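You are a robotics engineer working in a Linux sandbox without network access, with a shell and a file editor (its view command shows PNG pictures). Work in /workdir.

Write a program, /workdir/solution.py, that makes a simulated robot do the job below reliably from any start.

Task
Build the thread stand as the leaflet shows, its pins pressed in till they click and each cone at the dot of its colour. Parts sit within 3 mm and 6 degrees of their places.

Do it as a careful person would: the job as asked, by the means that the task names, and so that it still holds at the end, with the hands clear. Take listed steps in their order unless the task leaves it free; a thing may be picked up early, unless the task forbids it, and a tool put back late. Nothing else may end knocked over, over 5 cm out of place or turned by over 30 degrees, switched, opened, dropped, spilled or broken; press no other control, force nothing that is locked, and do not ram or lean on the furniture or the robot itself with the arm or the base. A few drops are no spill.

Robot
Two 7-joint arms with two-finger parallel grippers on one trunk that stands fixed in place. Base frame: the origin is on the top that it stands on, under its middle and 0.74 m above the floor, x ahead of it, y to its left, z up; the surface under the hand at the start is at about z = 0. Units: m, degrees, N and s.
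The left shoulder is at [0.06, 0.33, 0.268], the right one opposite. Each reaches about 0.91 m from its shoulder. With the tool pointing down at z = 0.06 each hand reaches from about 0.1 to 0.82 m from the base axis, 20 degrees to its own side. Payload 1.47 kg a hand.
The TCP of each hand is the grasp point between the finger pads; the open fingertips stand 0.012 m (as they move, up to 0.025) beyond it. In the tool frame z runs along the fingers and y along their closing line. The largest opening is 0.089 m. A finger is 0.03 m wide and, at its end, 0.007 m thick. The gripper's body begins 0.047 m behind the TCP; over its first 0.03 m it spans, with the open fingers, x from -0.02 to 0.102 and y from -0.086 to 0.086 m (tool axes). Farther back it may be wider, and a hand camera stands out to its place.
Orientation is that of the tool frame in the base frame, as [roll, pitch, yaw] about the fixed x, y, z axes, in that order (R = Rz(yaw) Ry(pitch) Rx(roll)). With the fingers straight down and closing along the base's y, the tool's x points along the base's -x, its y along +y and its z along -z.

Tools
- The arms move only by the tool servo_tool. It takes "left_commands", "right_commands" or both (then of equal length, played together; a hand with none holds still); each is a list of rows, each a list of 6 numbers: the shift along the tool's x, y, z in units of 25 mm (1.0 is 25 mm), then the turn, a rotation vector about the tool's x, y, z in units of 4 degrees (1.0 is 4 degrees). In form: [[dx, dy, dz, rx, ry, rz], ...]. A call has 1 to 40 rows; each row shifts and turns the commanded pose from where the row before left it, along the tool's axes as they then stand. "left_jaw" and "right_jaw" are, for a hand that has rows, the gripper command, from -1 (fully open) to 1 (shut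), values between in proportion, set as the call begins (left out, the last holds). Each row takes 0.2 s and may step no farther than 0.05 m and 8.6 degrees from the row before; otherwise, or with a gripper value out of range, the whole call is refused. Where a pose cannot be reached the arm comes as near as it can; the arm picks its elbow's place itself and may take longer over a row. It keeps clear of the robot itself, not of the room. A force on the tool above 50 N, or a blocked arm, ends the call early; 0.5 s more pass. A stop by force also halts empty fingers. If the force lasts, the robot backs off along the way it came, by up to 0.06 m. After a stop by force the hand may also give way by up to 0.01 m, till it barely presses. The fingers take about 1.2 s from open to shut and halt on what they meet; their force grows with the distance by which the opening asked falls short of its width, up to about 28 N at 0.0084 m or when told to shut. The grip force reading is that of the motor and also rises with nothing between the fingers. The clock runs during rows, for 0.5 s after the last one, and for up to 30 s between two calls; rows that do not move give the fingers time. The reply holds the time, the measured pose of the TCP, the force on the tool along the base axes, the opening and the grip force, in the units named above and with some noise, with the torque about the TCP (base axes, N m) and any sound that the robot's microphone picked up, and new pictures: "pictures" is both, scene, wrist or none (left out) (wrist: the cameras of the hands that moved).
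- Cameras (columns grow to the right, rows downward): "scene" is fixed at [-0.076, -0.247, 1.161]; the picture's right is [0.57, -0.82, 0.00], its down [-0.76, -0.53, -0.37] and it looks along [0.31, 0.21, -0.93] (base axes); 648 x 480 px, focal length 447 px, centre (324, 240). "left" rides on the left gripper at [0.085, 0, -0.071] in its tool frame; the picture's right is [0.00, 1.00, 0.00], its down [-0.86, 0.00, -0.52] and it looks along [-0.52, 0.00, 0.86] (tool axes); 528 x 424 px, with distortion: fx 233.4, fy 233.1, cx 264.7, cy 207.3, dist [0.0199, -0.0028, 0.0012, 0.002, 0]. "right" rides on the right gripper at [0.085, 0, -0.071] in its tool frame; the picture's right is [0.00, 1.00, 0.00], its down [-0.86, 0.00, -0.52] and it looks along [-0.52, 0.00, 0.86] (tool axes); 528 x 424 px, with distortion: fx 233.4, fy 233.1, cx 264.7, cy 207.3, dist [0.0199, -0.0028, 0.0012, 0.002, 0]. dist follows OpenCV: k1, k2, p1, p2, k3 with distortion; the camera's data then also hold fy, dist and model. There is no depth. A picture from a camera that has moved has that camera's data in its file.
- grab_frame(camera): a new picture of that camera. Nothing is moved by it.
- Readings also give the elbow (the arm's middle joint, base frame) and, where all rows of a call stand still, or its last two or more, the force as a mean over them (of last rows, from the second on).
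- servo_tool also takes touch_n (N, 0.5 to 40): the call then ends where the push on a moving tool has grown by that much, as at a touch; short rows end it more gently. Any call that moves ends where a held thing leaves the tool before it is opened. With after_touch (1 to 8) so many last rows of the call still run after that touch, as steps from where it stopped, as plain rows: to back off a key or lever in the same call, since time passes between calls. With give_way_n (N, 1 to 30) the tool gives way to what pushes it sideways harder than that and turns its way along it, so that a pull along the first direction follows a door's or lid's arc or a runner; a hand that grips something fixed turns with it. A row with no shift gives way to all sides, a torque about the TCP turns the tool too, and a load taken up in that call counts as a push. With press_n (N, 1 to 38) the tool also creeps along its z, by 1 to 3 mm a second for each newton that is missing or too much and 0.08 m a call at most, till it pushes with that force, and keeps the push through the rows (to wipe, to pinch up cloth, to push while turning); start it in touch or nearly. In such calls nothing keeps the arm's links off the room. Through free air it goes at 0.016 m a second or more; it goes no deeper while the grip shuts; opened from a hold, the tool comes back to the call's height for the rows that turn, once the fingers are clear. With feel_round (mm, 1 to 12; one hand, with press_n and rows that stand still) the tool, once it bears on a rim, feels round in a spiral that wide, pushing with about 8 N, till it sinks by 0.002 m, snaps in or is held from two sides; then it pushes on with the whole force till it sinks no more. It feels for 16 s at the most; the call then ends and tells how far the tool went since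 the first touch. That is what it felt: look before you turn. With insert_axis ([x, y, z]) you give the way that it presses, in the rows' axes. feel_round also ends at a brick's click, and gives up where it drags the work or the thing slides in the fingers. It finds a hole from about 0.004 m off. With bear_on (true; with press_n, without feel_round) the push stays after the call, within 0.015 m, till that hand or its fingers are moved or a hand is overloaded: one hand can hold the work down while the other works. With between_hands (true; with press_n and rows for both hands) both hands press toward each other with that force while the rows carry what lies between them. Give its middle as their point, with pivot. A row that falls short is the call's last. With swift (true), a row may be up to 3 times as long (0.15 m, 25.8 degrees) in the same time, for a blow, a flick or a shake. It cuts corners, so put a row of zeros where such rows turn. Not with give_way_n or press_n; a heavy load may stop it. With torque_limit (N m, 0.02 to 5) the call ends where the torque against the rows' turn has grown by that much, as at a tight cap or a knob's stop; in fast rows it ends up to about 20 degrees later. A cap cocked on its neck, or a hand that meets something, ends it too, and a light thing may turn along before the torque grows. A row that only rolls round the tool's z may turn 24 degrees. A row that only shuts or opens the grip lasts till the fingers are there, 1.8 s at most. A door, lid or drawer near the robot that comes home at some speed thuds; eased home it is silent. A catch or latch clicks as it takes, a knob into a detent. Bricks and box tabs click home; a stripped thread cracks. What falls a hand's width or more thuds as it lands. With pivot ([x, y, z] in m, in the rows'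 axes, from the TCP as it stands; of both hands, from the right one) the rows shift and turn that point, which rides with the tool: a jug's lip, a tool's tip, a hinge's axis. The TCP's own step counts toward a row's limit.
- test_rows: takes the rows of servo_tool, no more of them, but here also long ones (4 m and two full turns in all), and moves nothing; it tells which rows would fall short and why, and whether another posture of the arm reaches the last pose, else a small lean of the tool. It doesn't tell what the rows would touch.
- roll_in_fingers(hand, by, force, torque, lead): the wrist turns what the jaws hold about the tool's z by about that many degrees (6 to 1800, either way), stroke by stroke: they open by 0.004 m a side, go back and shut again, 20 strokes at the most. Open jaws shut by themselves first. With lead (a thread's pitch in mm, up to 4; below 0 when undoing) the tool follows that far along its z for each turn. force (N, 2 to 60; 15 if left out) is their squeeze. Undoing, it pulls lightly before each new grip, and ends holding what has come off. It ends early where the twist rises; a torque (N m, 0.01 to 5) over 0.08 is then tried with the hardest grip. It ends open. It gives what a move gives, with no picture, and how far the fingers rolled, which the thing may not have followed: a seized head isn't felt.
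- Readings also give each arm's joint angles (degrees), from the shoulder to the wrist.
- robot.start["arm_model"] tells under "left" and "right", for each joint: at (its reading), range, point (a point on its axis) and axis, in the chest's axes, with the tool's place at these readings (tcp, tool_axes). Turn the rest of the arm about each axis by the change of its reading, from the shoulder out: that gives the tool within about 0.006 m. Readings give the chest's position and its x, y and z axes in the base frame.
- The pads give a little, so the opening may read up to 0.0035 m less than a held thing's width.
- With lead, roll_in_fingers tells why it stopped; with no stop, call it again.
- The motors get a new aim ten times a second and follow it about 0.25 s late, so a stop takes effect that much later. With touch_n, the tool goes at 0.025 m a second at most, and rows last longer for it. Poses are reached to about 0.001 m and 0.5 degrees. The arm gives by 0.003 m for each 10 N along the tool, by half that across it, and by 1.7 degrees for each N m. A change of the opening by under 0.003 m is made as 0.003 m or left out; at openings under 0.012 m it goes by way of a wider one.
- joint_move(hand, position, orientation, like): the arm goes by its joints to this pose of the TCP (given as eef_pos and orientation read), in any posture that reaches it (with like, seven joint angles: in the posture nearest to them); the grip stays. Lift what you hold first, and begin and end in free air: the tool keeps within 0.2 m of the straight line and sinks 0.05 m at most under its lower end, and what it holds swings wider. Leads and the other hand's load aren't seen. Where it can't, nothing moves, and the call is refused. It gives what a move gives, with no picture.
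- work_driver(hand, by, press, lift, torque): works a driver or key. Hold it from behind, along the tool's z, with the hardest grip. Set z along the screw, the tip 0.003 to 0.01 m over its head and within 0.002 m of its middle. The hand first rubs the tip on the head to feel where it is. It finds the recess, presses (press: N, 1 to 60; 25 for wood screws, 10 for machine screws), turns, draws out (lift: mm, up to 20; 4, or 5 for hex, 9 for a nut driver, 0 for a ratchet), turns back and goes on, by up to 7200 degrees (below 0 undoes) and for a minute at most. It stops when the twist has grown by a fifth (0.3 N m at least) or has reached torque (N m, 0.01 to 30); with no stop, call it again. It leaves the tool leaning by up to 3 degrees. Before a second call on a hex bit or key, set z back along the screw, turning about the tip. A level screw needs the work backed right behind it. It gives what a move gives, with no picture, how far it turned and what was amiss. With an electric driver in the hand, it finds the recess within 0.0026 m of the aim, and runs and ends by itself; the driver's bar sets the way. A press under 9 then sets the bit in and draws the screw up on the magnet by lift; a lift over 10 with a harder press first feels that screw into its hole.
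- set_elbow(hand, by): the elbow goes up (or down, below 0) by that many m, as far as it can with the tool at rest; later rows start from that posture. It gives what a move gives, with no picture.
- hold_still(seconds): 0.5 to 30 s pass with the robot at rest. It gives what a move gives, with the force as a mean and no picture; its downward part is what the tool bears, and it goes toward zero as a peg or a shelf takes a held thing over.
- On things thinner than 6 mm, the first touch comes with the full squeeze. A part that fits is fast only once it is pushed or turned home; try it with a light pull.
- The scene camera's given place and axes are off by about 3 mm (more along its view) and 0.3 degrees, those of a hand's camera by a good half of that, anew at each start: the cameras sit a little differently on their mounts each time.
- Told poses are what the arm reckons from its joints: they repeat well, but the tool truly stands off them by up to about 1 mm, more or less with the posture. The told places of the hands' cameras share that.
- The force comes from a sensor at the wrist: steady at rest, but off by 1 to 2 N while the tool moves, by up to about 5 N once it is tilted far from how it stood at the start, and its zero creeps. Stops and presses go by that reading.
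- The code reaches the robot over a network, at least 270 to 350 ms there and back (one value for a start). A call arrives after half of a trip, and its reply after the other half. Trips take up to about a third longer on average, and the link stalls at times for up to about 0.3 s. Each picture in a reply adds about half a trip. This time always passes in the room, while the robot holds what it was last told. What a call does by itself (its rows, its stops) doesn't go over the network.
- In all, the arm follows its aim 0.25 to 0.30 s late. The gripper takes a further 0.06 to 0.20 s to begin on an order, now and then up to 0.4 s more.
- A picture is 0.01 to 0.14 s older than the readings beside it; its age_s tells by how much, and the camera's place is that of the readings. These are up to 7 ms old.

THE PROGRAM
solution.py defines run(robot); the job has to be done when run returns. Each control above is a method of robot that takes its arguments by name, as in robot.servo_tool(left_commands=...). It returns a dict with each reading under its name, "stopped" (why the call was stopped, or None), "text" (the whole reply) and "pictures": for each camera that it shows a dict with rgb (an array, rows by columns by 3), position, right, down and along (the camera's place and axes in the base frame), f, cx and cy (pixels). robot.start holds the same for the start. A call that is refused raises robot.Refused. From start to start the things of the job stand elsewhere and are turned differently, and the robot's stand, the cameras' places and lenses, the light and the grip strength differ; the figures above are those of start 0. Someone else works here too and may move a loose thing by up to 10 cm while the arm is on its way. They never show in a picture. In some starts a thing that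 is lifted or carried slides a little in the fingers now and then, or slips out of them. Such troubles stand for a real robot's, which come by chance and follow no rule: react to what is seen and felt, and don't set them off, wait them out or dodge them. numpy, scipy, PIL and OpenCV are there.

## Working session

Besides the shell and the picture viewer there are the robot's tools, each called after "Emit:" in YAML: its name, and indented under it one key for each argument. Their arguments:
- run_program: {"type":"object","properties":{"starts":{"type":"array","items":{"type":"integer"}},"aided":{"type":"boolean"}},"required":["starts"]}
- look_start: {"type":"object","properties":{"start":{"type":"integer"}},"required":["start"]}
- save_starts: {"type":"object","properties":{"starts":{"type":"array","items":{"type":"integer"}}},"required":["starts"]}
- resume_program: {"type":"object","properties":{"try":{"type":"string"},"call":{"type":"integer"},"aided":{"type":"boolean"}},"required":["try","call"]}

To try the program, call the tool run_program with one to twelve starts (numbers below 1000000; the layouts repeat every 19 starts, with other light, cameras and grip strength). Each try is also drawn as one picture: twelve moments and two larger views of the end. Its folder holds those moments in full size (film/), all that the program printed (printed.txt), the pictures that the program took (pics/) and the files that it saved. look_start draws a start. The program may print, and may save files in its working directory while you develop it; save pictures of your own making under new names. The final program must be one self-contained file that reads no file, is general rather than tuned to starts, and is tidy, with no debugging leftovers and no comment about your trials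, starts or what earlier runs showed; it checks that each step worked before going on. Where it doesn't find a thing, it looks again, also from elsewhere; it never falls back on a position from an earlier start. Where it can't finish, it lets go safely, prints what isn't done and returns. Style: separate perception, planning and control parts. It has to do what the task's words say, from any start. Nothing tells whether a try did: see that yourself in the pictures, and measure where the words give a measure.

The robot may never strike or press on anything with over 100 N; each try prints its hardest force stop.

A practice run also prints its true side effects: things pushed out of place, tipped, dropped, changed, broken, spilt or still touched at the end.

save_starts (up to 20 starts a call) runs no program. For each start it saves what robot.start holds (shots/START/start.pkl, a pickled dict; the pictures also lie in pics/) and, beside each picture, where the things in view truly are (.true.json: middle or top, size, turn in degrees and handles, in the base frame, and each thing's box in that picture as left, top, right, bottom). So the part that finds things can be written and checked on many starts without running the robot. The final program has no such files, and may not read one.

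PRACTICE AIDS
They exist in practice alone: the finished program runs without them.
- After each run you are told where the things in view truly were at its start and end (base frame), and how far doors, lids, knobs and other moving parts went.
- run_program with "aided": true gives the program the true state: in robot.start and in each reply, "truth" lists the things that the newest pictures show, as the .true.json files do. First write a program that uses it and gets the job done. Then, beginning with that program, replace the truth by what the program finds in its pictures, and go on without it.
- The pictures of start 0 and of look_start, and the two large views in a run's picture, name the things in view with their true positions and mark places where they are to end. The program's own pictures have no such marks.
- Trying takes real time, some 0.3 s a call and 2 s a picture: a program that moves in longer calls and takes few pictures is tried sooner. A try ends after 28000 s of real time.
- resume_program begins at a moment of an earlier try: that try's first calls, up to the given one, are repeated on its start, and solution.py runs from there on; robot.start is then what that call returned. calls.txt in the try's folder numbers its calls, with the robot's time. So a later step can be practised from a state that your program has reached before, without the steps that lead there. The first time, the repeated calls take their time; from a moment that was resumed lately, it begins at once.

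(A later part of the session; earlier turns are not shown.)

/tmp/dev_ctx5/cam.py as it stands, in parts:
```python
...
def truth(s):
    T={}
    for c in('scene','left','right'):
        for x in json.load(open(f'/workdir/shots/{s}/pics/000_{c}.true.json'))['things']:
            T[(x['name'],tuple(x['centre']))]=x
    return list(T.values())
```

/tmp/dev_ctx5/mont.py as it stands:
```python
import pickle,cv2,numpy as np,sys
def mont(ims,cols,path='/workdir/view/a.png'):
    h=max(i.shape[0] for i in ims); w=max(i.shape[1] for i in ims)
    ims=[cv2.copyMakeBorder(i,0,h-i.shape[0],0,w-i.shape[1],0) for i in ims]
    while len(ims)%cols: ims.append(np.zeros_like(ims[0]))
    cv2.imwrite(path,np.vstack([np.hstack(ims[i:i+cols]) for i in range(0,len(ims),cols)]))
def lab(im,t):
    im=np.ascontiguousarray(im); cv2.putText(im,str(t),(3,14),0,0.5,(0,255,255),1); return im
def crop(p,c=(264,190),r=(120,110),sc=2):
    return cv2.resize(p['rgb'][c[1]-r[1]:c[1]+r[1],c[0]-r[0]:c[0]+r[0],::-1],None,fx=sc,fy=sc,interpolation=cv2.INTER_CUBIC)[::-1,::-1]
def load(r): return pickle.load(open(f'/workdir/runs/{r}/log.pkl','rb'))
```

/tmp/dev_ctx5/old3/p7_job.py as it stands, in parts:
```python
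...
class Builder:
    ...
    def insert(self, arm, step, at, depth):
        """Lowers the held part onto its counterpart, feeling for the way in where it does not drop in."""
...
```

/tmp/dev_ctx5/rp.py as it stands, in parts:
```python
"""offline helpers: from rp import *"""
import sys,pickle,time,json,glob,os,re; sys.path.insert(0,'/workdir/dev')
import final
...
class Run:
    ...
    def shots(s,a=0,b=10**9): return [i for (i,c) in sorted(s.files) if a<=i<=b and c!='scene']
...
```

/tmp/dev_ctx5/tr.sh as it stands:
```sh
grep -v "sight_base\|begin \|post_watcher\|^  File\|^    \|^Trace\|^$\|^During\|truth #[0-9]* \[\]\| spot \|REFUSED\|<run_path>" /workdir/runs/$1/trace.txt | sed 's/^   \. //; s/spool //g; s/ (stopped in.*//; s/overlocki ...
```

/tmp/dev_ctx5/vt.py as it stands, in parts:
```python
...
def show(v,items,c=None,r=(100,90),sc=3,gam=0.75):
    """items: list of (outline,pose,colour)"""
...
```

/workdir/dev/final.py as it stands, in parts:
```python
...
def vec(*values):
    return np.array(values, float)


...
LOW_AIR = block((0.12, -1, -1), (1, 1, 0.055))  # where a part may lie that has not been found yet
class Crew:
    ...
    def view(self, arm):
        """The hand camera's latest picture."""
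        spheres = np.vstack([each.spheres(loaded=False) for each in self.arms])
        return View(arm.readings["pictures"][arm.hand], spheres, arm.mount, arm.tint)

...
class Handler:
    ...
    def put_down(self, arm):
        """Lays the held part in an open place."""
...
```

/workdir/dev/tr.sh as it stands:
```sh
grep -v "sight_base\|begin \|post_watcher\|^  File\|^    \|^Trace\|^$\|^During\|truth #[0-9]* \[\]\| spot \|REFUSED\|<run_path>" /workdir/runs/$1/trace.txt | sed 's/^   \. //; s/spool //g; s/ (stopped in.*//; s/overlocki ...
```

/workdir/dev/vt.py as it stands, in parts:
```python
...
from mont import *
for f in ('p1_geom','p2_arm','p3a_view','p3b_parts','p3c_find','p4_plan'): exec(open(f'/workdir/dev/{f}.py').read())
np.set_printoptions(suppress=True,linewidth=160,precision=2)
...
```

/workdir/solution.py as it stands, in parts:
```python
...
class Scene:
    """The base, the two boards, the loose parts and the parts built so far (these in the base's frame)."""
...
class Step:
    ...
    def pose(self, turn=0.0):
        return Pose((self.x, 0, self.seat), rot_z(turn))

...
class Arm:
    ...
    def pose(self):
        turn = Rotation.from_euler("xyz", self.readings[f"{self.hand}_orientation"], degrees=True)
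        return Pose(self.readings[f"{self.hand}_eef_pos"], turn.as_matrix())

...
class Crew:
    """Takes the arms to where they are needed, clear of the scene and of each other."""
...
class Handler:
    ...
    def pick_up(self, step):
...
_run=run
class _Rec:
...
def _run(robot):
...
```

Emit:
run_program:
  starts: [57,58,60,61,63,64,66,67,69,70]
  aided: true

```text
start 57: the program ran to its end; ended at 768 s after 351 calls; force stops 0; side effects: none; picture: runs/017_start57/film.png
truly, at the start (base frame, m): thread stand base middle [0.245, -0.028, 0.024], turned -18.0 degrees; felt pad middle [0.245, 0.32, 0.013], turned -90.0 degrees; cone holder middle [0.42, 0.365, 0.029], turned -90.0 degrees; felt pad middle [0.245, 0.21, 0.013], turned -90.0 degrees; cone holder middle [0.42, 0.298, 0.029], turned -90.0 degrees; green overlocking cone middle [0.375, -0.415, 0.064], turned -90.0 degrees; felt pad middle [0.333, 0.32, 0.013], turned -90.0 degrees; cone holder middle [0.474, 0.454, 0.02], turned -111.0 degrees; red overlocking cone middle [0.265, -0.315, 0.064], turned -90.0 degrees; felt pad middle [0.333, 0.21, 0.013], turned -90.0 degrees; cone holder middle [0.42, 0.164, 0.029], turned -90.0 degrees; yellow overlocking cone middle [0.378, -0.345, 0.064], turned 93.0 degrees; guide mast middle [0.49, -0.385, 0.109], turned -90.0 degrees; thread guide middle [0.266, -0.526, 0.022], turned 18.0 degrees; spool pin middle [0.5, 0.365, 0.057], turned -90.0 degrees; spool pin middle [0.5, 0.298, 0.057], turned -90.0 degrees
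truly, at the end (base frame, m): thread stand base middle [0.245, -0.028, 0.024], turned -18.0 degrees; felt pad middle [0.245, 0.32, 0.013], turned -90.0 degrees; cone holder middle [0.412, 0.367, 0.029], turned -93.0 degrees; blue overlocking cone middle [0.142, -0.42, 0.022], turned -79.0 degrees; felt pad middle [0.194, -0.004, 0.021], turned 93.0 degrees; cone holder middle [0.42, 0.298, 0.029], turned -90.0 degrees; green overlocking cone middle [0.195, -0.004, 0.08], turned 22.0 degrees; felt pad middle [0.374, -0.065, 0.021], turned -129.0 degrees; cone holder middle [0.474, 0.454, 0.02], turned -111.0 degrees; red overlocking cone middle [0.265, -0.315, 0.064], turned -90.0 degrees; felt pad middle [0.3, -0.039, 0.021], turned -84.0 degrees; yellow overlocking cone middle [0.378, -0.345, 0.064], turned 93.0 degrees; guide mast middle [0.289, -0.095, 0.023], turned -109.0 degrees; thread guide middle [0.266, -0.526, 0.022], turned 18.0 degrees; spool pin middle [0.45, 0.373, 0.014], turned -1.0 degrees; spool pin middle [0.376, -0.064, 0.066], turned -108.0 degrees
mast: neither hand can get at a mast
mast: neither hand can get at a mast
mast: neither hand can get at a mast
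FAILED mast 9 attempts at the mast have failed cpu 65

start 58: the program ran to its end; ended at 1207 s after 534 calls; force stops 0; side effects: none; picture: runs/017_start58/film.png
truly, at the start (base frame, m): thread stand base middle [0.302, -0.102, 0.024], turned -17.0 degrees; felt pad middle [0.245, 0.27, 0.013], turned -90.0 degrees; cone holder middle [0.42, 0.315, 0.029], turned -90.0 degrees; blue overlocking cone middle [0.2, -0.485, 0.064], turned -161.0 degrees; felt pad middle [0.245, 0.16, 0.013], turned -90.0 degrees; cone holder middle [0.42, 0.248, 0.029], turned -90.0 degrees; green overlocking cone middle [0.345, -0.503, 0.064], turned 37.0 degrees; felt pad middle [0.333, 0.27, 0.013], turned -90.0 degrees; cone holder middle [0.471, 0.413, 0.02], turned -160.0 degrees; red overlocking cone middle [0.23, -0.368, 0.064], turned -47.0 degrees; felt pad middle [0.333, 0.16, 0.013], turned -90.0 degrees; cone holder middle [0.42, 0.114, 0.029], turned -90.0 degrees; yellow overlocking cone middle [0.387, -0.391, 0.064], turned 0.0 degrees; guide mast middle [0.481, -0.434, 0.109], turned -88.0 degrees; thread guide middle [0.338, -0.588, 0.022], turned 174.0 degrees; spool pin middle [0.5, 0.315, 0.057], turned -90.0 degrees
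truly, at the end (base frame, m): thread stand base middle [0.302, -0.102, 0.024], turned -17.0 degrees; felt pad middle [0.251, -0.08, 0.027], turned 170.0 degrees; cone holder middle [0.418, 0.315, 0.029], turned -90.0 degrees; blue overlocking cone middle [0.176, -0.055, 0.08], turned -54.0 degrees; felt pad middle [0.175, -0.055, 0.021], turned -148.0 degrees; green overlocking cone middle [0.342, -0.504, 0.064], turned 37.0 degrees; felt pad middle [0.356, -0.112, 0.021], turned 107.0 degrees; cone holder middle [0.471, 0.413, 0.02], turned -160.0 degrees; red overlocking cone middle [0.227, -0.376, 0.064], turned -53.0 degrees; felt pad middle [0.276, -0.051, 0.021], turned -120.0 degrees; cone holder middle [0.19, 0.054, 0.016], turned -164.0 degrees; yellow overlocking cone middle [0.387, -0.391, 0.064], turned 0.0 degrees; guide mast middle [0.303, -0.097, 0.117], turned -17.0 degrees; thread guide middle [0.333, -0.418, 0.022], turned 137.0 degrees; spool pin middle [0.434, 0.066, 0.011], turned 34.0 degrees; spool pin middle [0.356, -0.113, 0.066], turned -130.0 degrees
guide: neither hand can get at a guide
guide: neither hand can get at a guide
guide: neither hand can get at a guide
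FAILED guide 9 attempts at the guide have failed cpu 95

start 60: the program ran to its end; ended at 921 s after 426 calls; force stops 0; side effects: none; picture: runs/017_start60/film.png
truly, at the start (base frame, m): thread stand base middle [0.276, -0.054, 0.024], turned -19.0 degrees; felt pad middle [0.195, 0.27, 0.013], turned -90.0 degrees; cone holder middle [0.377, 0.407, 0.02], turned 1.0 degrees; felt pad middle [0.195, 0.16, 0.013], turned -90.0 degrees; cone holder middle [0.37, 0.248, 0.029], turned -90.0 degrees; green overlocking cone middle [0.295, -0.474, 0.064], turned 6.0 degrees; felt pad middle [0.283, 0.27, 0.013], turned -90.0 degrees; cone holder middle [0.37, 0.181, 0.029], turned -90.0 degrees; red overlocking cone middle [0.215, -0.365, 0.064], turned -90.0 degrees; felt pad middle [0.283, 0.16, 0.013], turned -90.0 degrees; cone holder middle [0.37, 0.114, 0.029], turned -90.0 degrees; yellow overlocking cone middle [0.31, -0.374, 0.064], turned 3.0 degrees; guide mast middle [0.44, -0.435, 0.109], turned -90.0 degrees; thread guide middle [0.315, -0.556, 0.023], turned 0.0 degrees; spool pin middle [0.45, 0.315, 0.057], turned -90.0 degrees; spool pin middle [0.45, 0.248, 0.057], turned -90.0 degrees
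truly, at the end (base frame, m): thread stand base middle [0.276, -0.054, 0.024], turned -19.0 degrees; felt pad middle [0.195, 0.27, 0.013], turned -90.0 degrees; cone holder middle [0.377, 0.407, 0.02], turned 1.0 degrees; blue overlocking cone middle [0.151, -0.007, 0.08], turned -106.0 degrees; felt pad middle [0.15, -0.006, 0.021], turned 95.0 degrees; cone holder middle [0.37, 0.248, 0.029], turned -90.0 degrees; green overlocking cone middle [0.295, -0.474, 0.064], turned 6.0 degrees; felt pad middle [0.33, -0.067, 0.021], turned -151.0 degrees; red overlocking cone middle [0.215, -0.365, 0.064], turned -90.0 degrees; felt pad middle [0.226, -0.031, 0.021], turned -120.0 degrees; cone holder middle [0.318, 0.041, 0.016], turned 90.0 degrees; yellow overlocking cone middle [0.31, -0.374, 0.064], turned 3.0 degrees; guide mast middle [0.426, -0.295, 0.011], turned 90.0 degrees; thread guide middle [0.315, -0.556, 0.023], turned 0.0 degrees; spool pin middle [0.48, 0.226, 0.005], turned 0.0 degrees; spool pin middle [0.33, -0.066, 0.066], turned -128.0 degrees
mast: neither hand can get at a mast
mast: neither hand can get at a mast
mast: neither hand can get at a mast
FAILED mast 9 attempts at the mast have failed cpu 63

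start 61: the program ran to its end; ended at 1606 s after 762 calls; force stops 0; side effects: cs mast was dropped, not set down; cs blue was dropped, not set down; picture: runs/017_start61/film.png
truly, at the start (base frame, m): thread stand base middle [0.283, 0.1, 0.024], turned -27.0 degrees; felt pad middle [0.245, 0.52, 0.013], turned -90.0 degrees; cone holder middle [0.491, 0.648, 0.02], turned 57.0 degrees; blue overlocking cone middle [0.116, -0.177, 0.055], turned 108.0 degrees; felt pad middle [0.245, 0.41, 0.013], turned -90.0 degrees; cone holder middle [0.42, 0.498, 0.029], turned -90.0 degrees; green overlocking cone middle [0.375, -0.215, 0.064], turned -90.0 degrees; felt pad middle [0.333, 0.52, 0.013], turned -90.0 degrees; cone holder middle [0.42, 0.431, 0.029], turned -90.0 degrees; red overlocking cone middle [0.234, -0.11, 0.064], turned 77.0 degrees; felt pad middle [0.333, 0.41, 0.013], turned -90.0 degrees; cone holder middle [0.42, 0.364, 0.029], turned -90.0 degrees; yellow overlocking cone middle [0.3, -0.193, 0.064], turned 94.0 degrees; guide mast middle [0.49, -0.185, 0.109], turned -90.0 degrees; thread guide middle [0.365, -0.306, 0.023], turned 0.0 degrees; spool pin middle [0.5, 0.565, 0.057], turned -90.0 degrees
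truly, at the end (base frame, m): thread stand base middle [0.276, 0.106, 0.024], turned -11.0 degrees; felt pad middle [0.409, 0.086, 0.021], turned -95.0 degrees; cone holder middle [0.491, 0.648, 0.02], turned 57.0 degrees; blue overlocking cone middle [0.145, 0.137, 0.08], turned -65.0 degrees; felt pad middle [0.145, 0.138, 0.021], turned -125.0 degrees; cone holder middle [0.42, 0.498, 0.029], turned -90.0 degrees; green overlocking cone middle [0.375, -0.215, 0.064], turned -90.0 degrees; felt pad middle [0.332, 0.101, 0.021], turned 79.0 degrees; red overlocking cone middle [0.234, -0.11, 0.064], turned 77.0 degrees; felt pad middle [0.224, 0.123, 0.021], turned -135.0 degrees; cone holder middle [0.216, 0.336, 0.025], turned -151.0 degrees; yellow overlocking cone middle [0.3, -0.193, 0.064], turned 94.0 degrees; guide mast middle [0.412, -0.039, 0.01], turned -90.0 degrees; thread guide middle [0.365, -0.306, 0.023], turned 0.0 degrees; spool pin middle [0.222, 0.123, 0.066], turned 74.0 degrees; spool pin middle [0.408, 0.086, 0.066], turned -162.0 degrees
mast: there is no place to put the mast down
mast: there is no place to put the mast down
FAILED mast 9 attempts at the mast have failed
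there is no place to put the mast down cpu 106

start 63: the program ran to its end; ended at 1286 s after 571 calls; force stops 0; side effects: none; picture: runs/017_start63/film.png
truly, at the start (base frame, m): thread stand base middle [0.278, -0.123, 0.024], turned 79.0 degrees; felt pad middle [0.245, 0.27, 0.013], turned -90.0 degrees; cone holder middle [0.42, 0.315, 0.029], turned -90.0 degrees; felt pad middle [0.245, 0.16, 0.013], turned -90.0 degrees; cone holder middle [0.42, 0.248, 0.029], turned -90.0 degrees; green overlocking cone middle [0.308, -0.47, 0.064], turned 109.0 degrees; felt pad middle [0.333, 0.27, 0.013], turned -90.0 degrees; cone holder middle [0.428, 0.399, 0.02], turned 160.0 degrees; red overlocking cone middle [0.265, -0.365, 0.064], turned -90.0 degrees; felt pad middle [0.333, 0.16, 0.013], turned -90.0 degrees; cone holder middle [0.42, 0.114, 0.029], turned -90.0 degrees; yellow overlocking cone middle [0.396, -0.414, 0.064], turned -13.0 degrees; guide mast middle [0.49, -0.435, 0.109], turned -90.0 degrees; thread guide middle [0.365, -0.556, 0.023], turned 0.0 degrees; spool pin middle [0.5, 0.315, 0.057], turned -90.0 degrees; spool pin middle [0.5, 0.248, 0.057], turned -90.0 degrees
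truly, at the end (base frame, m): thread stand base middle [0.278, -0.123, 0.024], turned 79.0 degrees; felt pad middle [0.245, 0.27, 0.013], turned -90.0 degrees; cone holder middle [0.247, -0.255, 0.049], turned -150.0 degrees; blue overlocking cone middle [0.397, -0.103, 0.022], turned -10.0 degrees; felt pad middle [0.246, -0.254, 0.021], turned -84.0 degrees; cone holder middle [0.448, -0.119, 0.016], turned -89.0 degrees; green overlocking cone middle [0.32, -0.47, 0.064], turned 123.0 degrees; felt pad middle [0.298, 0.011, 0.021], turned -159.0 degrees; cone holder middle [0.428, 0.399, 0.02], turned 160.0 degrees; red overlocking cone middle [0.265, -0.365, 0.064], turned -90.0 degrees; felt pad middle [0.261, -0.176, 0.021], turned -121.0 degrees; cone holder middle [0.456, -0.002, 0.016], turned 113.0 degrees; yellow overlocking cone middle [0.397, -0.416, 0.064], turned -13.0 degrees; guide mast middle [0.306, -0.435, 0.013], turned -26.0 degrees; thread guide middle [0.365, -0.556, 0.023], turned 0.0 degrees; spool pin middle [0.277, 0.075, 0.004], turned -90.0 degrees
mast: neither hand can get at a mast
mast: neither hand can get at a mast
mast: neither hand can get at a mast
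FAILED mast 9 attempts at the mast have failed cpu 102

start 64: the program ran to its end; ended at 1019 s after 484 calls; force stops 0; side effects: cs mast was dropped, not set down; cs blue was dropped, not set down; picture: runs/017_start64/film.png
truly, at the start (base frame, m): thread stand base middle [0.246, 0.03, 0.024], turned -157.0 degrees; felt pad middle [0.245, 0.37, 0.013], turned -90.0 degrees; cone holder middle [0.497, 0.489, 0.02], turned 92.0 degrees; blue overlocking cone middle [0.226, -0.355, 0.064], turned -154.0 degrees; felt pad middle [0.245, 0.26, 0.013], turned -90.0 degrees; cone holder middle [0.42, 0.348, 0.029], turned -90.0 degrees; green overlocking cone middle [0.375, -0.365, 0.064], turned -90.0 degrees; felt pad middle [0.333, 0.37, 0.013], turned -90.0 degrees; cone holder middle [0.42, 0.281, 0.029], turned -90.0 degrees; red overlocking cone middle [0.265, -0.265, 0.064], turned -90.0 degrees; felt pad middle [0.333, 0.26, 0.013], turned -90.0 degrees; cone holder middle [0.42, 0.214, 0.029], turned -90.0 degrees; yellow overlocking cone middle [0.354, -0.267, 0.064], turned 132.0 degrees; guide mast middle [0.49, -0.335, 0.109], turned -90.0 degrees; thread guide middle [0.365, -0.456, 0.023], turned 0.0 degrees; spool pin middle [0.5, 0.415, 0.057], turned -90.0 degrees
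truly, at the end (base frame, m): thread stand base middle [0.246, 0.03, 0.024], turned -157.0 degrees; felt pad middle [0.198, 0.003, 0.021], turned 174.0 degrees; cone holder middle [0.497, 0.489, 0.02], turned 92.0 degrees; blue overlocking cone middle [0.373, 0.075, 0.08], turned 51.0 degrees; felt pad middle [0.299, 0.044, 0.021], turned -135.0 degrees; cone holder middle [0.42, 0.348, 0.029], turned -90.0 degrees; green overlocking cone middle [0.375, -0.365, 0.064], turned -90.0 degrees; felt pad middle [0.333, 0.37, 0.013], turned -90.0 degrees; cone holder middle [0.42, 0.281, 0.029], turned -90.0 degrees; red overlocking cone middle [0.265, -0.265, 0.064], turned -90.0 degrees; felt pad middle [0.373, 0.076, 0.021], turned -167.0 degrees; yellow overlocking cone middle [0.354, -0.267, 0.064], turned 132.0 degrees; guide mast middle [0.248, 0.025, 0.117], turned -158.0 degrees; thread guide middle [0.248, 0.025, 0.214], turned -157.0 degrees; spool pin middle [0.369, 0.153, 0.005], turned -64.0 degrees; spool pin middle [0.198, 0.004, 0.066], turned -128.0 degrees
cone 1: the cone has slipped out of the left hand
mast: the mast has slipped out of the right hand
mast: the mast has slipped out of the right hand
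guide: the guide has slipped out of the right hand cpu 54

start 66: the program ran to its end; ended at 1867 s after 902 calls; force stops 0; side effects: none; picture: runs/017_start66/film.png
truly, at the start (base frame, m): thread stand base middle [0.304, 0.1, 0.024], turned 150.0 degrees; felt pad middle [0.245, 0.52, 0.013], turned -90.0 degrees; cone holder middle [0.455, 0.663, 0.02], turned 150.0 degrees; blue overlocking cone middle [0.109, -0.162, 0.055], turned -82.0 degrees; felt pad middle [0.245, 0.41, 0.013], turned -90.0 degrees; cone holder middle [0.42, 0.498, 0.029], turned -90.0 degrees; green overlocking cone middle [0.348, -0.218, 0.064], turned 98.0 degrees; felt pad middle [0.333, 0.52, 0.013], turned -90.0 degrees; cone holder middle [0.42, 0.431, 0.029], turned -90.0 degrees; red overlocking cone middle [0.265, -0.115, 0.064], turned -90.0 degrees; felt pad middle [0.333, 0.41, 0.013], turned -90.0 degrees; cone holder middle [0.42, 0.364, 0.029], turned -90.0 degrees; yellow overlocking cone middle [0.375, -0.115, 0.064], turned -90.0 degrees; guide mast middle [0.49, -0.185, 0.109], turned -90.0 degrees; thread guide middle [0.318, -0.334, 0.022], turned 156.0 degrees; spool pin middle [0.5, 0.565, 0.057], turned -90.0 degrees
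truly, at the end (base frame, m): thread stand base middle [0.304, 0.1, 0.024], turned 150.0 degrees; felt pad middle [0.183, 0.162, 0.021], turned 114.0 degrees; cone holder middle [0.455, 0.663, 0.02], turned 150.0 degrees; blue overlocking cone middle [0.325, -0.138, 0.031], turned -15.0 degrees; felt pad middle [0.253, 0.123, 0.021], turned 82.0 degrees; cone holder middle [0.419, 0.029, 0.049], turned -159.0 degrees; green overlocking cone middle [0.348, -0.218, 0.064], turned 98.0 degrees; felt pad middle [0.332, 0.52, 0.013], turned -90.0 degrees; cone holder middle [0.241, -0.42, 0.02], turned -127.0 degrees; red overlocking cone middle [0.267, -0.121, 0.064], turned -86.0 degrees; felt pad middle [0.418, 0.028, 0.021], turned 53.0 degrees; cone holder middle [0.471, 0.229, 0.016], turned -102.0 degrees; yellow overlocking cone middle [0.387, -0.125, 0.064], turned -77.0 degrees; guide mast middle [0.272, -0.06, 0.011], turned 90.0 degrees; thread guide middle [0.318, -0.334, 0.022], turned 156.0 degrees; spool pin middle [0.465, 0.391, 0.057], turned -139.0 degrees
mast: neither hand can get at a mast
mast: neither hand can get at a mast
mast: neither hand can get at a mast
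FAILED mast 9 attempts at the mast have failed cpu 144

start 67: the program ran to its end; ended at 1419 s after 619 calls; force stops 0; side effects: cs green was dropped, not set down; cs mast was dropped, not set down; cs guide was dropped, not set down; picture: runs/017_start67/film.png
truly, at the start (base frame, m): thread stand base middle [0.254, -0.017, 0.024], turned -150.0 degrees; felt pad middle [0.195, 0.37, 0.013], turned -90.0 degrees; cone holder middle [0.442, 0.54, 0.02], turned 70.0 degrees; blue overlocking cone middle [0.201, -0.393, 0.064], turned 175.0 degrees; felt pad middle [0.195, 0.26, 0.013], turned -90.0 degrees; cone holder middle [0.37, 0.348, 0.029], turned -90.0 degrees; green overlocking cone middle [0.288, -0.382, 0.064], turned 29.0 degrees; felt pad middle [0.283, 0.37, 0.013], turned -90.0 degrees; cone holder middle [0.367, 0.497, 0.02], turned 133.0 degrees; felt pad middle [0.283, 0.26, 0.013], turned -90.0 degrees; cone holder middle [0.37, 0.214, 0.029], turned -90.0 degrees; yellow overlocking cone middle [0.331, -0.28, 0.064], turned -41.0 degrees; guide mast middle [0.436, -0.339, 0.109], turned -91.0 degrees; thread guide middle [0.309, -0.458, 0.023], turned -1.0 degrees; spool pin middle [0.45, 0.415, 0.057], turned -90.0 degrees; spool pin middle [0.45, 0.348, 0.057], turned -90.0 degrees
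truly, at the end (base frame, m): thread stand base middle [0.254, -0.017, 0.024], turned -150.0 degrees; felt pad middle [0.139, -0.089, 0.021], turned 9.0 degrees; cone holder middle [0.442, 0.54, 0.02], turned 70.0 degrees; blue overlocking cone middle [0.201, -0.393, 0.064], turned 175.0 degrees; felt pad middle [0.208, -0.05, 0.021], turned 82.0 degrees; cone holder middle [0.46, 0.114, 0.02], turned 169.0 degrees; green overlocking cone middle [0.26, -0.417, 0.031], turned -92.0 degrees; felt pad middle [0.282, 0.37, 0.013], turned -90.0 degrees; cone holder middle [0.367, 0.497, 0.02], turned 133.0 degrees; red overlocking cone middle [0.175, -0.264, 0.064], turned -28.0 degrees; felt pad middle [0.303, 0.005, 0.021], turned -3.0 degrees; cone holder middle [0.303, 0.005, 0.049], turned 29.0 degrees; yellow overlocking cone middle [0.332, -0.275, 0.064], turned -45.0 degrees; guide mast middle [0.257, -0.022, 0.117], turned 29.0 degrees; thread guide middle [0.257, -0.022, 0.214], turned -150.0 degrees; spool pin middle [0.462, 0.047, 0.005], turned -8.0 degrees
mast: the mast has slipped out of the right hand
mast: the mast has slipped out of the right hand
guide: a guide is not where it was
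guide: the guide has slipped out of the right hand cpu 94

start 69: the program ran to its end; ended at 1865 s after 816 calls; force stops 0; side effects: cs mast was dropped, not set down; cs blue was dropped, not set down; picture: runs/017_start69/film.png
truly, at the start (base frame, m): thread stand base middle [0.274, -0.051, 0.024], turned -164.0 degrees; felt pad middle [0.195, 0.37, 0.013], turned -90.0 degrees; cone holder middle [0.392, 0.494, 0.02], turned -148.0 degrees; blue overlocking cone middle [0.17, -0.332, 0.064], turned 0.0 degrees; felt pad middle [0.195, 0.26, 0.013], turned -90.0 degrees; cone holder middle [0.37, 0.348, 0.029], turned -90.0 degrees; green overlocking cone middle [0.288, -0.365, 0.064], turned 8.0 degrees; felt pad middle [0.283, 0.37, 0.013], turned -90.0 degrees; cone holder middle [0.37, 0.281, 0.029], turned -90.0 degrees; felt pad middle [0.283, 0.26, 0.013], turned -90.0 degrees; cone holder middle [0.37, 0.214, 0.029], turned -90.0 degrees; yellow overlocking cone middle [0.356, -0.259, 0.064], turned -151.0 degrees; guide mast middle [0.441, -0.327, 0.109], turned -89.0 degrees; thread guide middle [0.318, -0.45, 0.023], turned 1.0 degrees; spool pin middle [0.45, 0.415, 0.057], turned -90.0 degrees; spool pin middle [0.45, 0.348, 0.057], turned -90.0 degrees
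truly, at the end (base frame, m): thread stand base middle [0.274, -0.051, 0.024], turned -164.0 degrees; felt pad middle [0.224, -0.072, 0.021], turned 148.0 degrees; cone holder middle [0.392, 0.494, 0.02], turned -148.0 degrees; blue overlocking cone middle [0.407, -0.018, 0.08], turned -124.0 degrees; felt pad middle [0.329, -0.04, 0.021], turned 176.0 degrees; cone holder middle [0.369, 0.348, 0.029], turned -90.0 degrees; green overlocking cone middle [0.288, -0.366, 0.064], turned 8.0 degrees; felt pad middle [0.146, -0.093, 0.021], turned 148.0 degrees; red overlocking cone middle [0.214, -0.261, 0.064], turned -89.0 degrees; yellow overlocking cone middle [0.355, -0.259, 0.064], turned -151.0 degrees; guide mast middle [0.381, -0.066, 0.025], turned 102.0 degrees; thread guide middle [0.318, -0.45, 0.023], turned 1.0 degrees; spool pin middle [0.329, -0.041, 0.066], turned -30.0 degrees; spool pin middle [0.145, -0.094, 0.066], turned -154.0 degrees; spool pin middle [0.222, -0.071, 0.066], turned -134.0 degrees; thread stand leaflet middle [0.595, 0.388, 0.133], turned -91.0 degrees
mast: neither hand can get at a mast
mast: neither hand can get at a mast
mast: neither hand can get at a mast
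FAILED mast 9 attempts at the mast have failed cpu 140

start 70: the program ran to its end; ended at 1651 s after 756 calls; force stops 0; side effects: cs guide was dropped, not set down; cs blue was dropped, not set down; cs mast was dropped, not set down; picture: runs/017_start70/film.png
truly, at the start (base frame, m): thread stand base middle [0.31, -0.17, 0.024], turned -90.0 degrees; felt pad middle [0.245, 0.22, 0.013], turned -90.0 degrees; cone holder middle [0.421, 0.351, 0.02], turned -51.0 degrees; blue overlocking cone middle [0.099, -0.497, 0.055], turned -132.0 degrees; felt pad middle [0.245, 0.11, 0.013], turned -90.0 degrees; cone holder middle [0.42, 0.198, 0.029], turned -90.0 degrees; green overlocking cone middle [0.325, -0.52, 0.064], turned 3.0 degrees; felt pad middle [0.333, 0.22, 0.013], turned -90.0 degrees; cone holder middle [0.42, 0.131, 0.029], turned -90.0 degrees; red overlocking cone middle [0.227, -0.401, 0.064], turned -68.0 degrees; felt pad middle [0.333, 0.11, 0.013], turned -90.0 degrees; cone holder middle [0.42, 0.064, 0.029], turned -90.0 degrees; yellow overlocking cone middle [0.349, -0.416, 0.064], turned -148.0 degrees; guide mast middle [0.49, -0.485, 0.109], turned -90.0 degrees; thread guide middle [0.365, -0.606, 0.023], turned 0.0 degrees; spool pin middle [0.5, 0.265, 0.057], turned -90.0 degrees
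truly, at the end (base frame, m): thread stand base middle [0.31, -0.17, 0.024], turned -90.0 degrees; felt pad middle [0.317, -0.225, 0.021], turned 9.0 degrees; cone holder middle [0.421, 0.351, 0.02], turned -51.0 degrees; blue overlocking cone middle [0.315, -0.122, 0.085], turned 63.0 degrees; felt pad middle [0.321, -0.072, 0.027], turned -120.0 degrees; cone holder middle [0.42, 0.198, 0.029], turned -90.0 degrees; green overlocking cone middle [0.325, -0.52, 0.064], turned 3.0 degrees; felt pad middle [0.316, -0.116, 0.026], turned -146.0 degrees; cone holder middle [0.316, -0.035, 0.056], turned -127.0 degrees; red overlocking cone middle [0.227, -0.402, 0.064], turned -69.0 degrees; felt pad middle [0.316, -0.034, 0.021], turned -120.0 degrees; cone holder middle [0.329, 0.104, 0.025], turned -145.0 degrees; yellow overlocking cone middle [0.35, -0.42, 0.064], turned -143.0 degrees; guide mast middle [0.316, -0.17, 0.117], turned 90.0 degrees; thread guide middle [0.345, -0.359, 0.017], turned 0.0 degrees; spool pin middle [0.319, -0.402, 0.014], turned 119.0 degrees
guide: neither hand can get at a guide
guide: neither hand can get at a guide
guide: neither hand can get at a guide
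FAILED guide 9 attempts at the guide have failed cpu 144
```

```bash
cd /workdir; cat /tmp/c.txt
for s in 57 58 60 61; do echo == $s; sh dev/tr.sh 017_start$s 150 | grep "INJECT\|^cheat\|FAILED\|^[a-z 0-9]*: \|hand_over\|put_down\|fallen" | grep -v "slipped out\|pad offset" | uniq -c | sed 's/^ *1 //; s/^ *//' | cut -c1-100; done
```

```text
17 True cpu 29 calls 399 jm 82 
== 57
INJECT #42 pin [438.3 320.2 200. ]
cheat #48 pin/ly [451.7 372.6  14.1] s0.69/88 flip 0.6
8 pin 1: neither hand can get at a pin
FAILED pin 1 9 attempts at the pin 1 have failed
pin 2: done
pin 3: done
pin 4: done
INJECT #135 felt pad [244.8 161.7 154.3]
felt pad 2: done
felt pad 3: done
felt pad 4: a cone holder is not where it was
felt pad 4: done
INJECT #230 cone holder [349.  154.  169.6]
INJECT #245 cone holder [234.   29.4 169.8]
cone holder 2: done
INJECT #283 cone [ 287.  -235.8  205.1]
INJECT #298 cone [ 241.6 -139.8  205. ]
cone 2: done
INJECT #335 mast [ 331.1 -169.8  250.2]
cheat #341 mast/ly [287.9 -94.8  22.9] s0.71/93 flip 0.63
mast: the fingers met something on their way to the mast
7 mast: neither hand can get at a mast
FAILED mast 9 attempts at the mast have failed
== 58
INJECT #44 pin [443.1  52.  200. ]
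cheat #50 pin/ly [442.5 -26.8   5.1] s0.69/97 flip 0.61
#56 hand_over left False
#62 put_down [330.8 420.1   5.3]
cheat #64 pin/ly [330.1 421.5   3.9] s0.67/47 flip 0.53
#79 hand_over left True
INJECT #81 pin [381.4 -21.5 384.4]
cheat #87 pin/ly [435.5  65.2  10.5] s0.56/100 flip 0.45
pin 4: the fingers met something on their way to the pin
6 pin 4: neither hand can get at a pin
FAILED pin 4 9 attempts at the pin 4 have failed
pin 1: done
pin 2: done
pin 3: done
felt pad 1: done
INJECT #222 felt pad [274.5 -51.  155.1]
felt pad 2: done
felt pad 3: it has not stayed in its place
felt pad 3: done
INJECT #369 cone holder [225.8 -12.1 170.3]
INJECT #385 cone holder [332.9 116.9 170.7]
cone holder 1: done
INJECT #424 cone [158.3 -67.2 204.7]
#430 has_fallen_into_place yes
cone 1: done
INJECT #438 mast [ 438.  -431.9  249.5]
cheat #444 mast/ly [ 459.8 -539.4   16. ] s0.49/82 flip 0.49
#459 hand_over right True
INJECT #462 mast [ 278.3 -174.8  311.9]
cheat #469 mast/ly [ 267.2 -250.8   16.8] s0.70/107 flip 0.58
mast: the left hand did not get where it should (out of reach)
#491 hand_over left True
mast: done
INJECT #518 guide [ 373.  -390.3  163.2]
guide: the fingers met something on their way to the guide
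7 guide: neither hand can get at a guide
FAILED guide 9 attempts at the guide have failed
== 60
INJECT #45 pin [473.7 262.2 198.7]
cheat #51 pin/ly [482.  226.9   5. ] s0.69/102 flip 0.65
8 pin 4: neither hand can get at a pin
FAILED pin 4 9 attempts at the pin 4 have failed
pin 1: done
pin 2: done
pin 3: done
felt pad 1: done
INJECT #175 felt pad [252.2  70.3 155.2]
felt pad 2: done
felt pad 3: the felt pad is not between the fingers
felt pad 3: a felt pad is not where it was
felt pad 3: done
INJECT #252 cone holder [311.7  86.7 170.3]
INJECT #268 cone holder [303.3 144.9 169.7]
cone holder 1: done
INJECT #329 cone [118.3 -54.6 205.2]
INJECT #343 cone [112.7 -21.7 205.3]
#374 hand_over right True
cone 1: done
INJECT #407 mast [ 407.3 -407.1  250. ]
cheat #417 mast/ly [ 427.8 -294.7   10.1] s0.74/102 flip 0.59
mast: the fingers met something on their way to the mast
7 mast: neither hand can get at a mast
FAILED mast 9 attempts at the mast have failed
== 61
INJECT #44 pin [221.6 163.  199.4]
cheat #50 pin/ly [218.3 109.2  21.7] s0.87/94 flip 0.77
#56 hand_over left False
#62 put_down [330.3 269.9   5.5]
cheat #66 pin/ly [333.6 269.4   4. ] s0.79/105 flip 0.73
#81 hand_over left True
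INJECT #83 pin [241.6  41.8 383.4]
cheat #90 pin/ly [236.9  62.6  20.2] s0.65/103 flip 0.65
#105 hand_over left True
INJECT #108 pin [241.4 110.1 291.5]
cheat #115 pin/ly [213.1 292.2   5.3] s0.69/98 flip 0.67
pin 2: the fingers met something on their way to the pin
#133 hand_over left False
#139 put_down [329.7 269.6   6.8]
cheat #143 pin/ly [329.5 267.3   4.4] s0.78/98 flip 0.74
#162 hand_over right False
#169 put_down [ 331.  -450.1    5.3]
cheat #252 pin/ly [ 331.  -448.6    4. ] s0.65/82 flip 0.55
#267 hand_over right True
pin 2: no grip on the pin serves
INJECT #269 pin [191.5 152.4 293.5]
cheat #305 pin/ly [140.8 118.7  21.5] s0.80/99 flip 0.75
pin 2: a pin is not where it was
#324 hand_over right True
pin 2: done
pin 1: done
pin 3: done
pin 4: done
felt pad 1: done
INJECT #458 felt pad [233.6 266.7 154.6]
felt pad 2: done
felt pad 3: done
felt pad 4: done
INJECT #547 cone holder [208.3 240.3 169.6]
INJECT #572 cone holder [180.  185.7 169.6]
cone holder 1: the base is not where it was
cone holder 1: done
INJECT #672 cone [123.2 -17.6 205.6]
INJECT #686 cone [117.7   0.2 205.1]
cone 1: done
INJECT #728 mast [ 493.6 -144.7  250. ]
cheat #746 mast/ly [404.1 -57.3  10.7] s0.76/88 flip 0.55
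mast: a cone holder is not where it was
#759 hand_over left False
mast: there is no place to put the mast down
#759 hand_over left False
mast: there is no place to put the mast down
#759 hand_over left False
mast: there is no place to put the mast down
#759 hand_over left False
mast: there is no place to put the mast down
#759 hand_over left False
mast: there is no place to put the mast down
#759 hand_over left False
mast: there is no place to put the mast down
#759 hand_over left False
mast: there is no place to put the mast down
FAILED mast 9 attempts at the mast have failed
```

```bash
cd /workdir; for s in 63 64 66 67 69 70; do echo == $s; sh dev/tr.sh 017_start$s 150 | grep "INJECT\|^cheat\|FAILED\|^[a-z 0-9]*: \|hand_over\|put_down\|fallen" | grep -v "slipped out\|pad offset\|: done" | sed 's/\[ */[/; s/\.[0-9]* \+/ /g; s/INJECT /I/; s/the fingers met something on their way to the/MET/; s/neither hand can get at a/NOHAND/; s/ attempts at .*//; s/is not where it was/GONE/; s/hand_over/ho/;s/flip.*//' | uniq -c | sed 's/^ *1 //; s/^ *//' | cut -c1-70 | tr '\n' '|'; echo; done
```

```text
== 63
I#42 pin [341 49 199.9]|cheat #48 pin/ly [277 75 5.8] s0.71/102 |8 pin 3: NOHAND pin|FAILED pin 3 9|I#147 felt pad [324 68 154.8]|felt pad 4: the fingers did not close on the felt pad|I#231 cone holder [354 -84 169.8]|I#248 cone holder [288 -106 170.3]|I#297 cone [151 -440 204.6]|#324 ho right True|I#327 cone [291 -36 372.4]|7 cone 1: MET cone|FAILED cone 1 9|I#556 mast [397 -382 250.4]|cheat #570 mast/ly [306 -435 12.8] s0.54/88 |8 mast: NOHAND mast|FAILED mast 9|
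== 64
I#44 pin [268 170 199 ]|cheat #50 pin/ly [369 153 4.9] s0.68/102 |8 pin 4: NOHAND pin|FAILED pin 4 9|2 felt pad 2: the fingers did not close on the felt pad|I#177 felt pad [224 157 155.6]|I#246 cone holder [364 125 170.8]|I#261 cone holder [321 90 170.4]|I#308 cone [302 -195 205.5]|#335 ho right True|I#337 cone [380 89 372.9]|#344 has_fallen_into_place yes|I#353 mast [305 -85 250.3]|cheat #363 mast/on [405 -27 8.5] s0.80/109 |#379 ho left True|I#383 mast [392 -14 269.8]|cheat #390 mast/on [281 -80 8.7] s0.79/94 |#405 ho right True|I#441 guide [342 -374 162.9]|#464 ho right True|
== 66
I#43 pin [465 391 200 ]|pin 2: a pin GONE|FAILED pin 2 no pin is to be seen|felt pad 4: it does not go all the way down|#580 has_fallen_into_place yes|I#588 cone holder [421 207 170.4]|I#602 cone holder [462 230 169.7]|#614 ho left False|#620 put_down [360 240 21.2]|#630 ho left False|#638 put_down [360 239 21.6]|#649 ho right False|#657 put_down [240 -419 21.9]|cone holder 1: no grip on the cone holder serves|I#699 cone [247 -99 204.7]|#726 ho left True|I#728 cone [303 -20 281.6]|7 cone 1: NOHAND cone|FAILED cone 1 9|I#743 mast [375 -46 250.3]|cheat #892 mast/on [271 -57 11.1] s0.38/70 |mast: the fingers did not close on the mast|7 mast: NOHAND mast|FAILED mast 9|
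== 67
I#44 pin [386 55 198.7]|cheat #50 pin/ly [443 104 4.4] s0.65/98 |#66 ho right True|I#68 pin [398 46 380.5]|cheat #112 pin/ly [437 -21 13.5] s0.69/112 |3 pin 1: MET pin|#150 ho left True|I#152 pin [360 23 381.8]|cheat #159 pin/ly [458 47 4.9] s0.60/100 |3 pin 1: NOHAND pin|FAILED pin 1 9|I#239 felt pad [287 75 155.2]|2 felt pad 2: MET felt pad|I#363 cone holder [337 134 170.1]|I#377 cone holder [318 13 169.9]|I#434 cone [265 -345 205 ]|I#448 cone [307 -326 205 ]|7 cone 2: NOHAND cone|FAILED cone 2 9|I#481 mast [355 -155 249.6]|cheat #499 mast/on [294 -58 25.1] s0.77/91 |#515 ho left True|I#517 mast [322 -14 269.2]|cheat #524 mast/on [335 -45 23.6] s0.81/82 |#539 ho right True|guide: a guide GONE|I#576 guide [296 -395 162.5]|#598 ho right True|
== 69
I#45 pin [378 127 199.1]|cheat #51 pin/ly [423 88 4.2] s0.72/99 |#59 ho right False|#66 put_down [330 -600 8.7]|cheat #151 pin/ly [331 -599 4.9] s0.63/102 |#157 ho right False|#163 put_down [330 -599 7.4]|cheat #240 pin/ly [327 -599 4.7] s0.67/106 |#256 ho right True|pin 2: no grip on the pin serves|I#259 pin [342 -58 290.]|cheat #267 pin/ly [347 -124 14.8] s0.78/79 |#282 ho right True|I#285 pin [359 -12 381.3]|cheat #292 pin/ly [359 -175 8.4] s0.77/109 |#307 ho right True|I#309 pin [310 84 371.5]|pin 2: a pin GONE|cheat #378 pin/ly [252 87 5 ] s0.90/47 |#396 ho left True|I#548 felt pad [156 150 154.1]|I#650 cone holder [404 119 170.3]|I#664 cone holder [406 100 170.4]|I#708 cone [326 -100 204.6]|#729 ho right True|I#732 cone [295 20 372.6]|#754 ho right True|I#781 mast [347 -223 250.2]|cheat #791 mast/ly [384 -138 16.7] s0.75/94 |#806 ho left True|I#808 mast [325 -52 361.8]|cheat #814 mast/ly [381 -66 23.8] s0.57/86 |7 mast: NOHAND mast|FAILED mast 9|
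== 70
I#45 pin [280 -184 199.7]|cheat #52 pin/ly [253 -123 20.7] s0.88/97 |#67 ho right True|I#71 pin [314 -194 383.1]|cheat #79 pin/ly [468 -103 4.6] s0.76/84 |pin 4: MET pin|#106 ho right True|I#110 pin [335 -318 282 ]|cheat #118 pin/ly [321 -400 13.7] s0.67/98 |5 pin 4: NOHAND pin|FAILED pin 4 9|I#231 felt pad [322 -69 155.2]|cone holder 1: the cone holder is not between the fingers|cone holder 1: a cone holder GONE|I#321 cone holder [360 -14 170.1]|I#340 cone holder [351 5 169.7]|I#385 cone [209 -242 205 ]|I#407 cone [316 -100 204.9]|FAILED cone 1 no cone is to be seen|I#659 mast [476 -362 249.9]|cheat #669 mast/on [518 -439 16.9] s0.45/92 |#684 ho right True|I#687 mast [338 -160 270.4]|cheat #705 mast/ly [411 -136 3.4] s0.76/104 |#720 ho right True|I#748 guide [319 -309 162.9]|8 guide: NOHAND guide|FAILED guide 9|
```

```bash
cd /workdir; dev/py <<'E'
ims=[]
for s,i in ((57,48),(57,341),(58,87),(58,524),(60,51),(60,417)):
    R=Run(f'017_start{s}'); i=R.shots(0,i)[-1]; v=R.view(i)
    m=re.findall(r'INJECT #(\d+) ([a-z ]+) \[',R.text); name=[n for k,n in m if int(k)<i][-1]
    T=[t for t in R.truth(i) if t['name'].endswith(name) and (t['tilt']>30 or name=='guide')]
    ims.append(lab(show(v,c=vec(*T[0]['centre']) if T else None,r=(130,110),sc=2),f'{s} {i} {T and T[0]["tilt"]}'))
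mont(ims,3)
E
```

```text
(no output)
```

View /workdir/view/a.png

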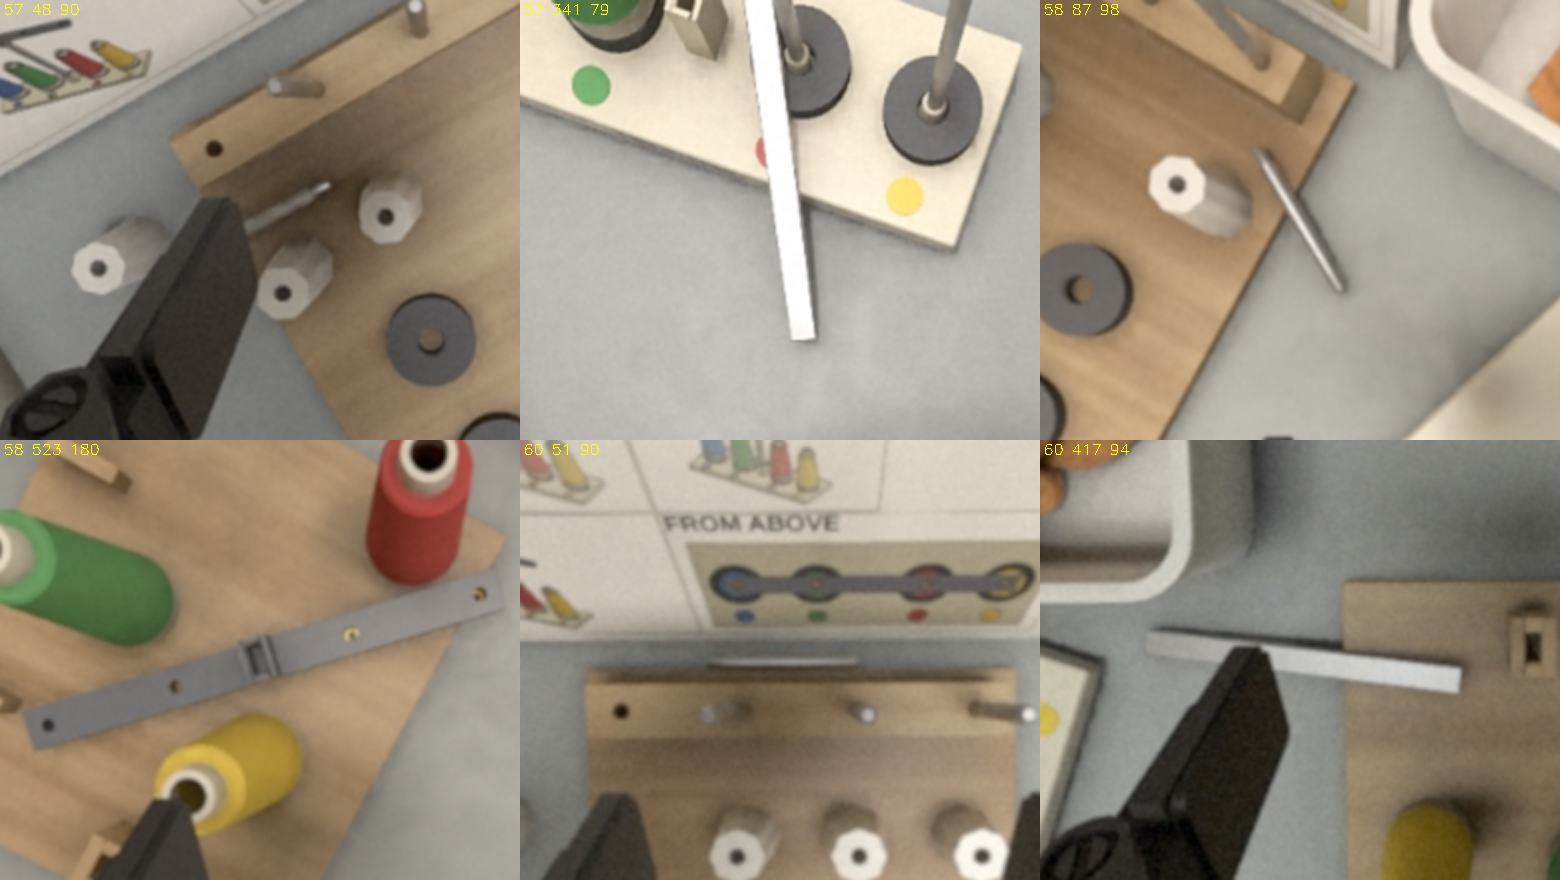

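```bash
cd /workdir/dev; cp ../solution.py sol017.py; cat > extract.py <<'E'
"""python3 extract.py SOLFILE RUN...  -> /workdir/cases/RUN.pkl: scene states at spot() and pick_up() calls"""
import sys,os,io,contextlib,pickle; sys.path.insert(0,'/workdir/dev')
import rp
os.makedirs('/workdir/cases',exist_ok=True); os.chdir('/tmp')
import types
for name in sys.argv[2:]:
    M=types.ModuleType('sol'); sys.modules['sol']=M; exec(open('/workdir/dev/'+sys.argv[1]).read(),M.__dict__)
    R=rp.Run(name); out=[]
    def th(t): return dict(kind=t.kind.name,p=t.pose.p,R=t.pose.R,rest=t.rest,support=t.support,hue=t.hue)
    def state(s): return dict(fixtures=[th(t) for t in s.fixtures.values()],loose=[th(t) for t in s.loose],built=[th(t) for t in s.built],hues=s.dot_hues,
        furniture=[(x.pose.p,x.pose.R,x.half,x.corner) for x in s.furniture])
    cv=M.Crew.view
    def view(c,a):
        v=cv(c,a); v.tag=(R.i,a.hand,a.mount.p,a.mount.R,a.tint); return v
    M.Crew.view=view
    sp=M.Scene.spot
    def spot(s,V,kind,c,rad):
        e=dict(what='spot',i=R.i,views=[v.tag for v in V],kind=kind.name,c=c,rad=rad,before=state(s)); sp(s,V,kind,c,rad); e['after']=state(s); out.append(e)
    M.Scene.spot=spot
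    pl=M.Crew.nearest_first
    def nf(c,p):
        f=sys._getframe(1)
        if f.f_code.co_name=='pick_up' and f.f_locals.get('final'):
            out.append(dict(what='pick',i=R.i,step=str(f.f_locals['step']),thing=th(f.f_locals['thing']),state=state(c.scene),q=[a.q for a in c.arms]))
        return pl(c,p)
    M.Crew.nearest_first=nf
    with contextlib.redirect_stdout(io.StringIO()):
        try: M._run(M._Rec(R))
        except Exception as e: print(name,'ended',repr(e),R.i,len(R.log),file=sys.stderr)
    pickle.dump(out,open(f'/workdir/cases/{name}.pkl','wb')); print(name,len(out),R.i,len(R.log),flush=True)
E
(python3 extract.py sol017.py 017_start{57,60,63,66,69} > /tmp/a.txt 2>&1 & python3 extract.py sol017.py 017_start{58,61,64,67,70} > /tmp/b.txt 2>&1; wait); cat /tmp/a.txt /tmp/b.txt
```

```text
017_start57 44 351 352
017_start60 46 426 427
017_start63 89 571 572
017_start66 163 902 903
017_start69 100 816 817
017_start58 59 534 535
017_start61 79 762 763
017_start64 41 484 485
017_start67 71 619 620
017_start70 107 756 757
```

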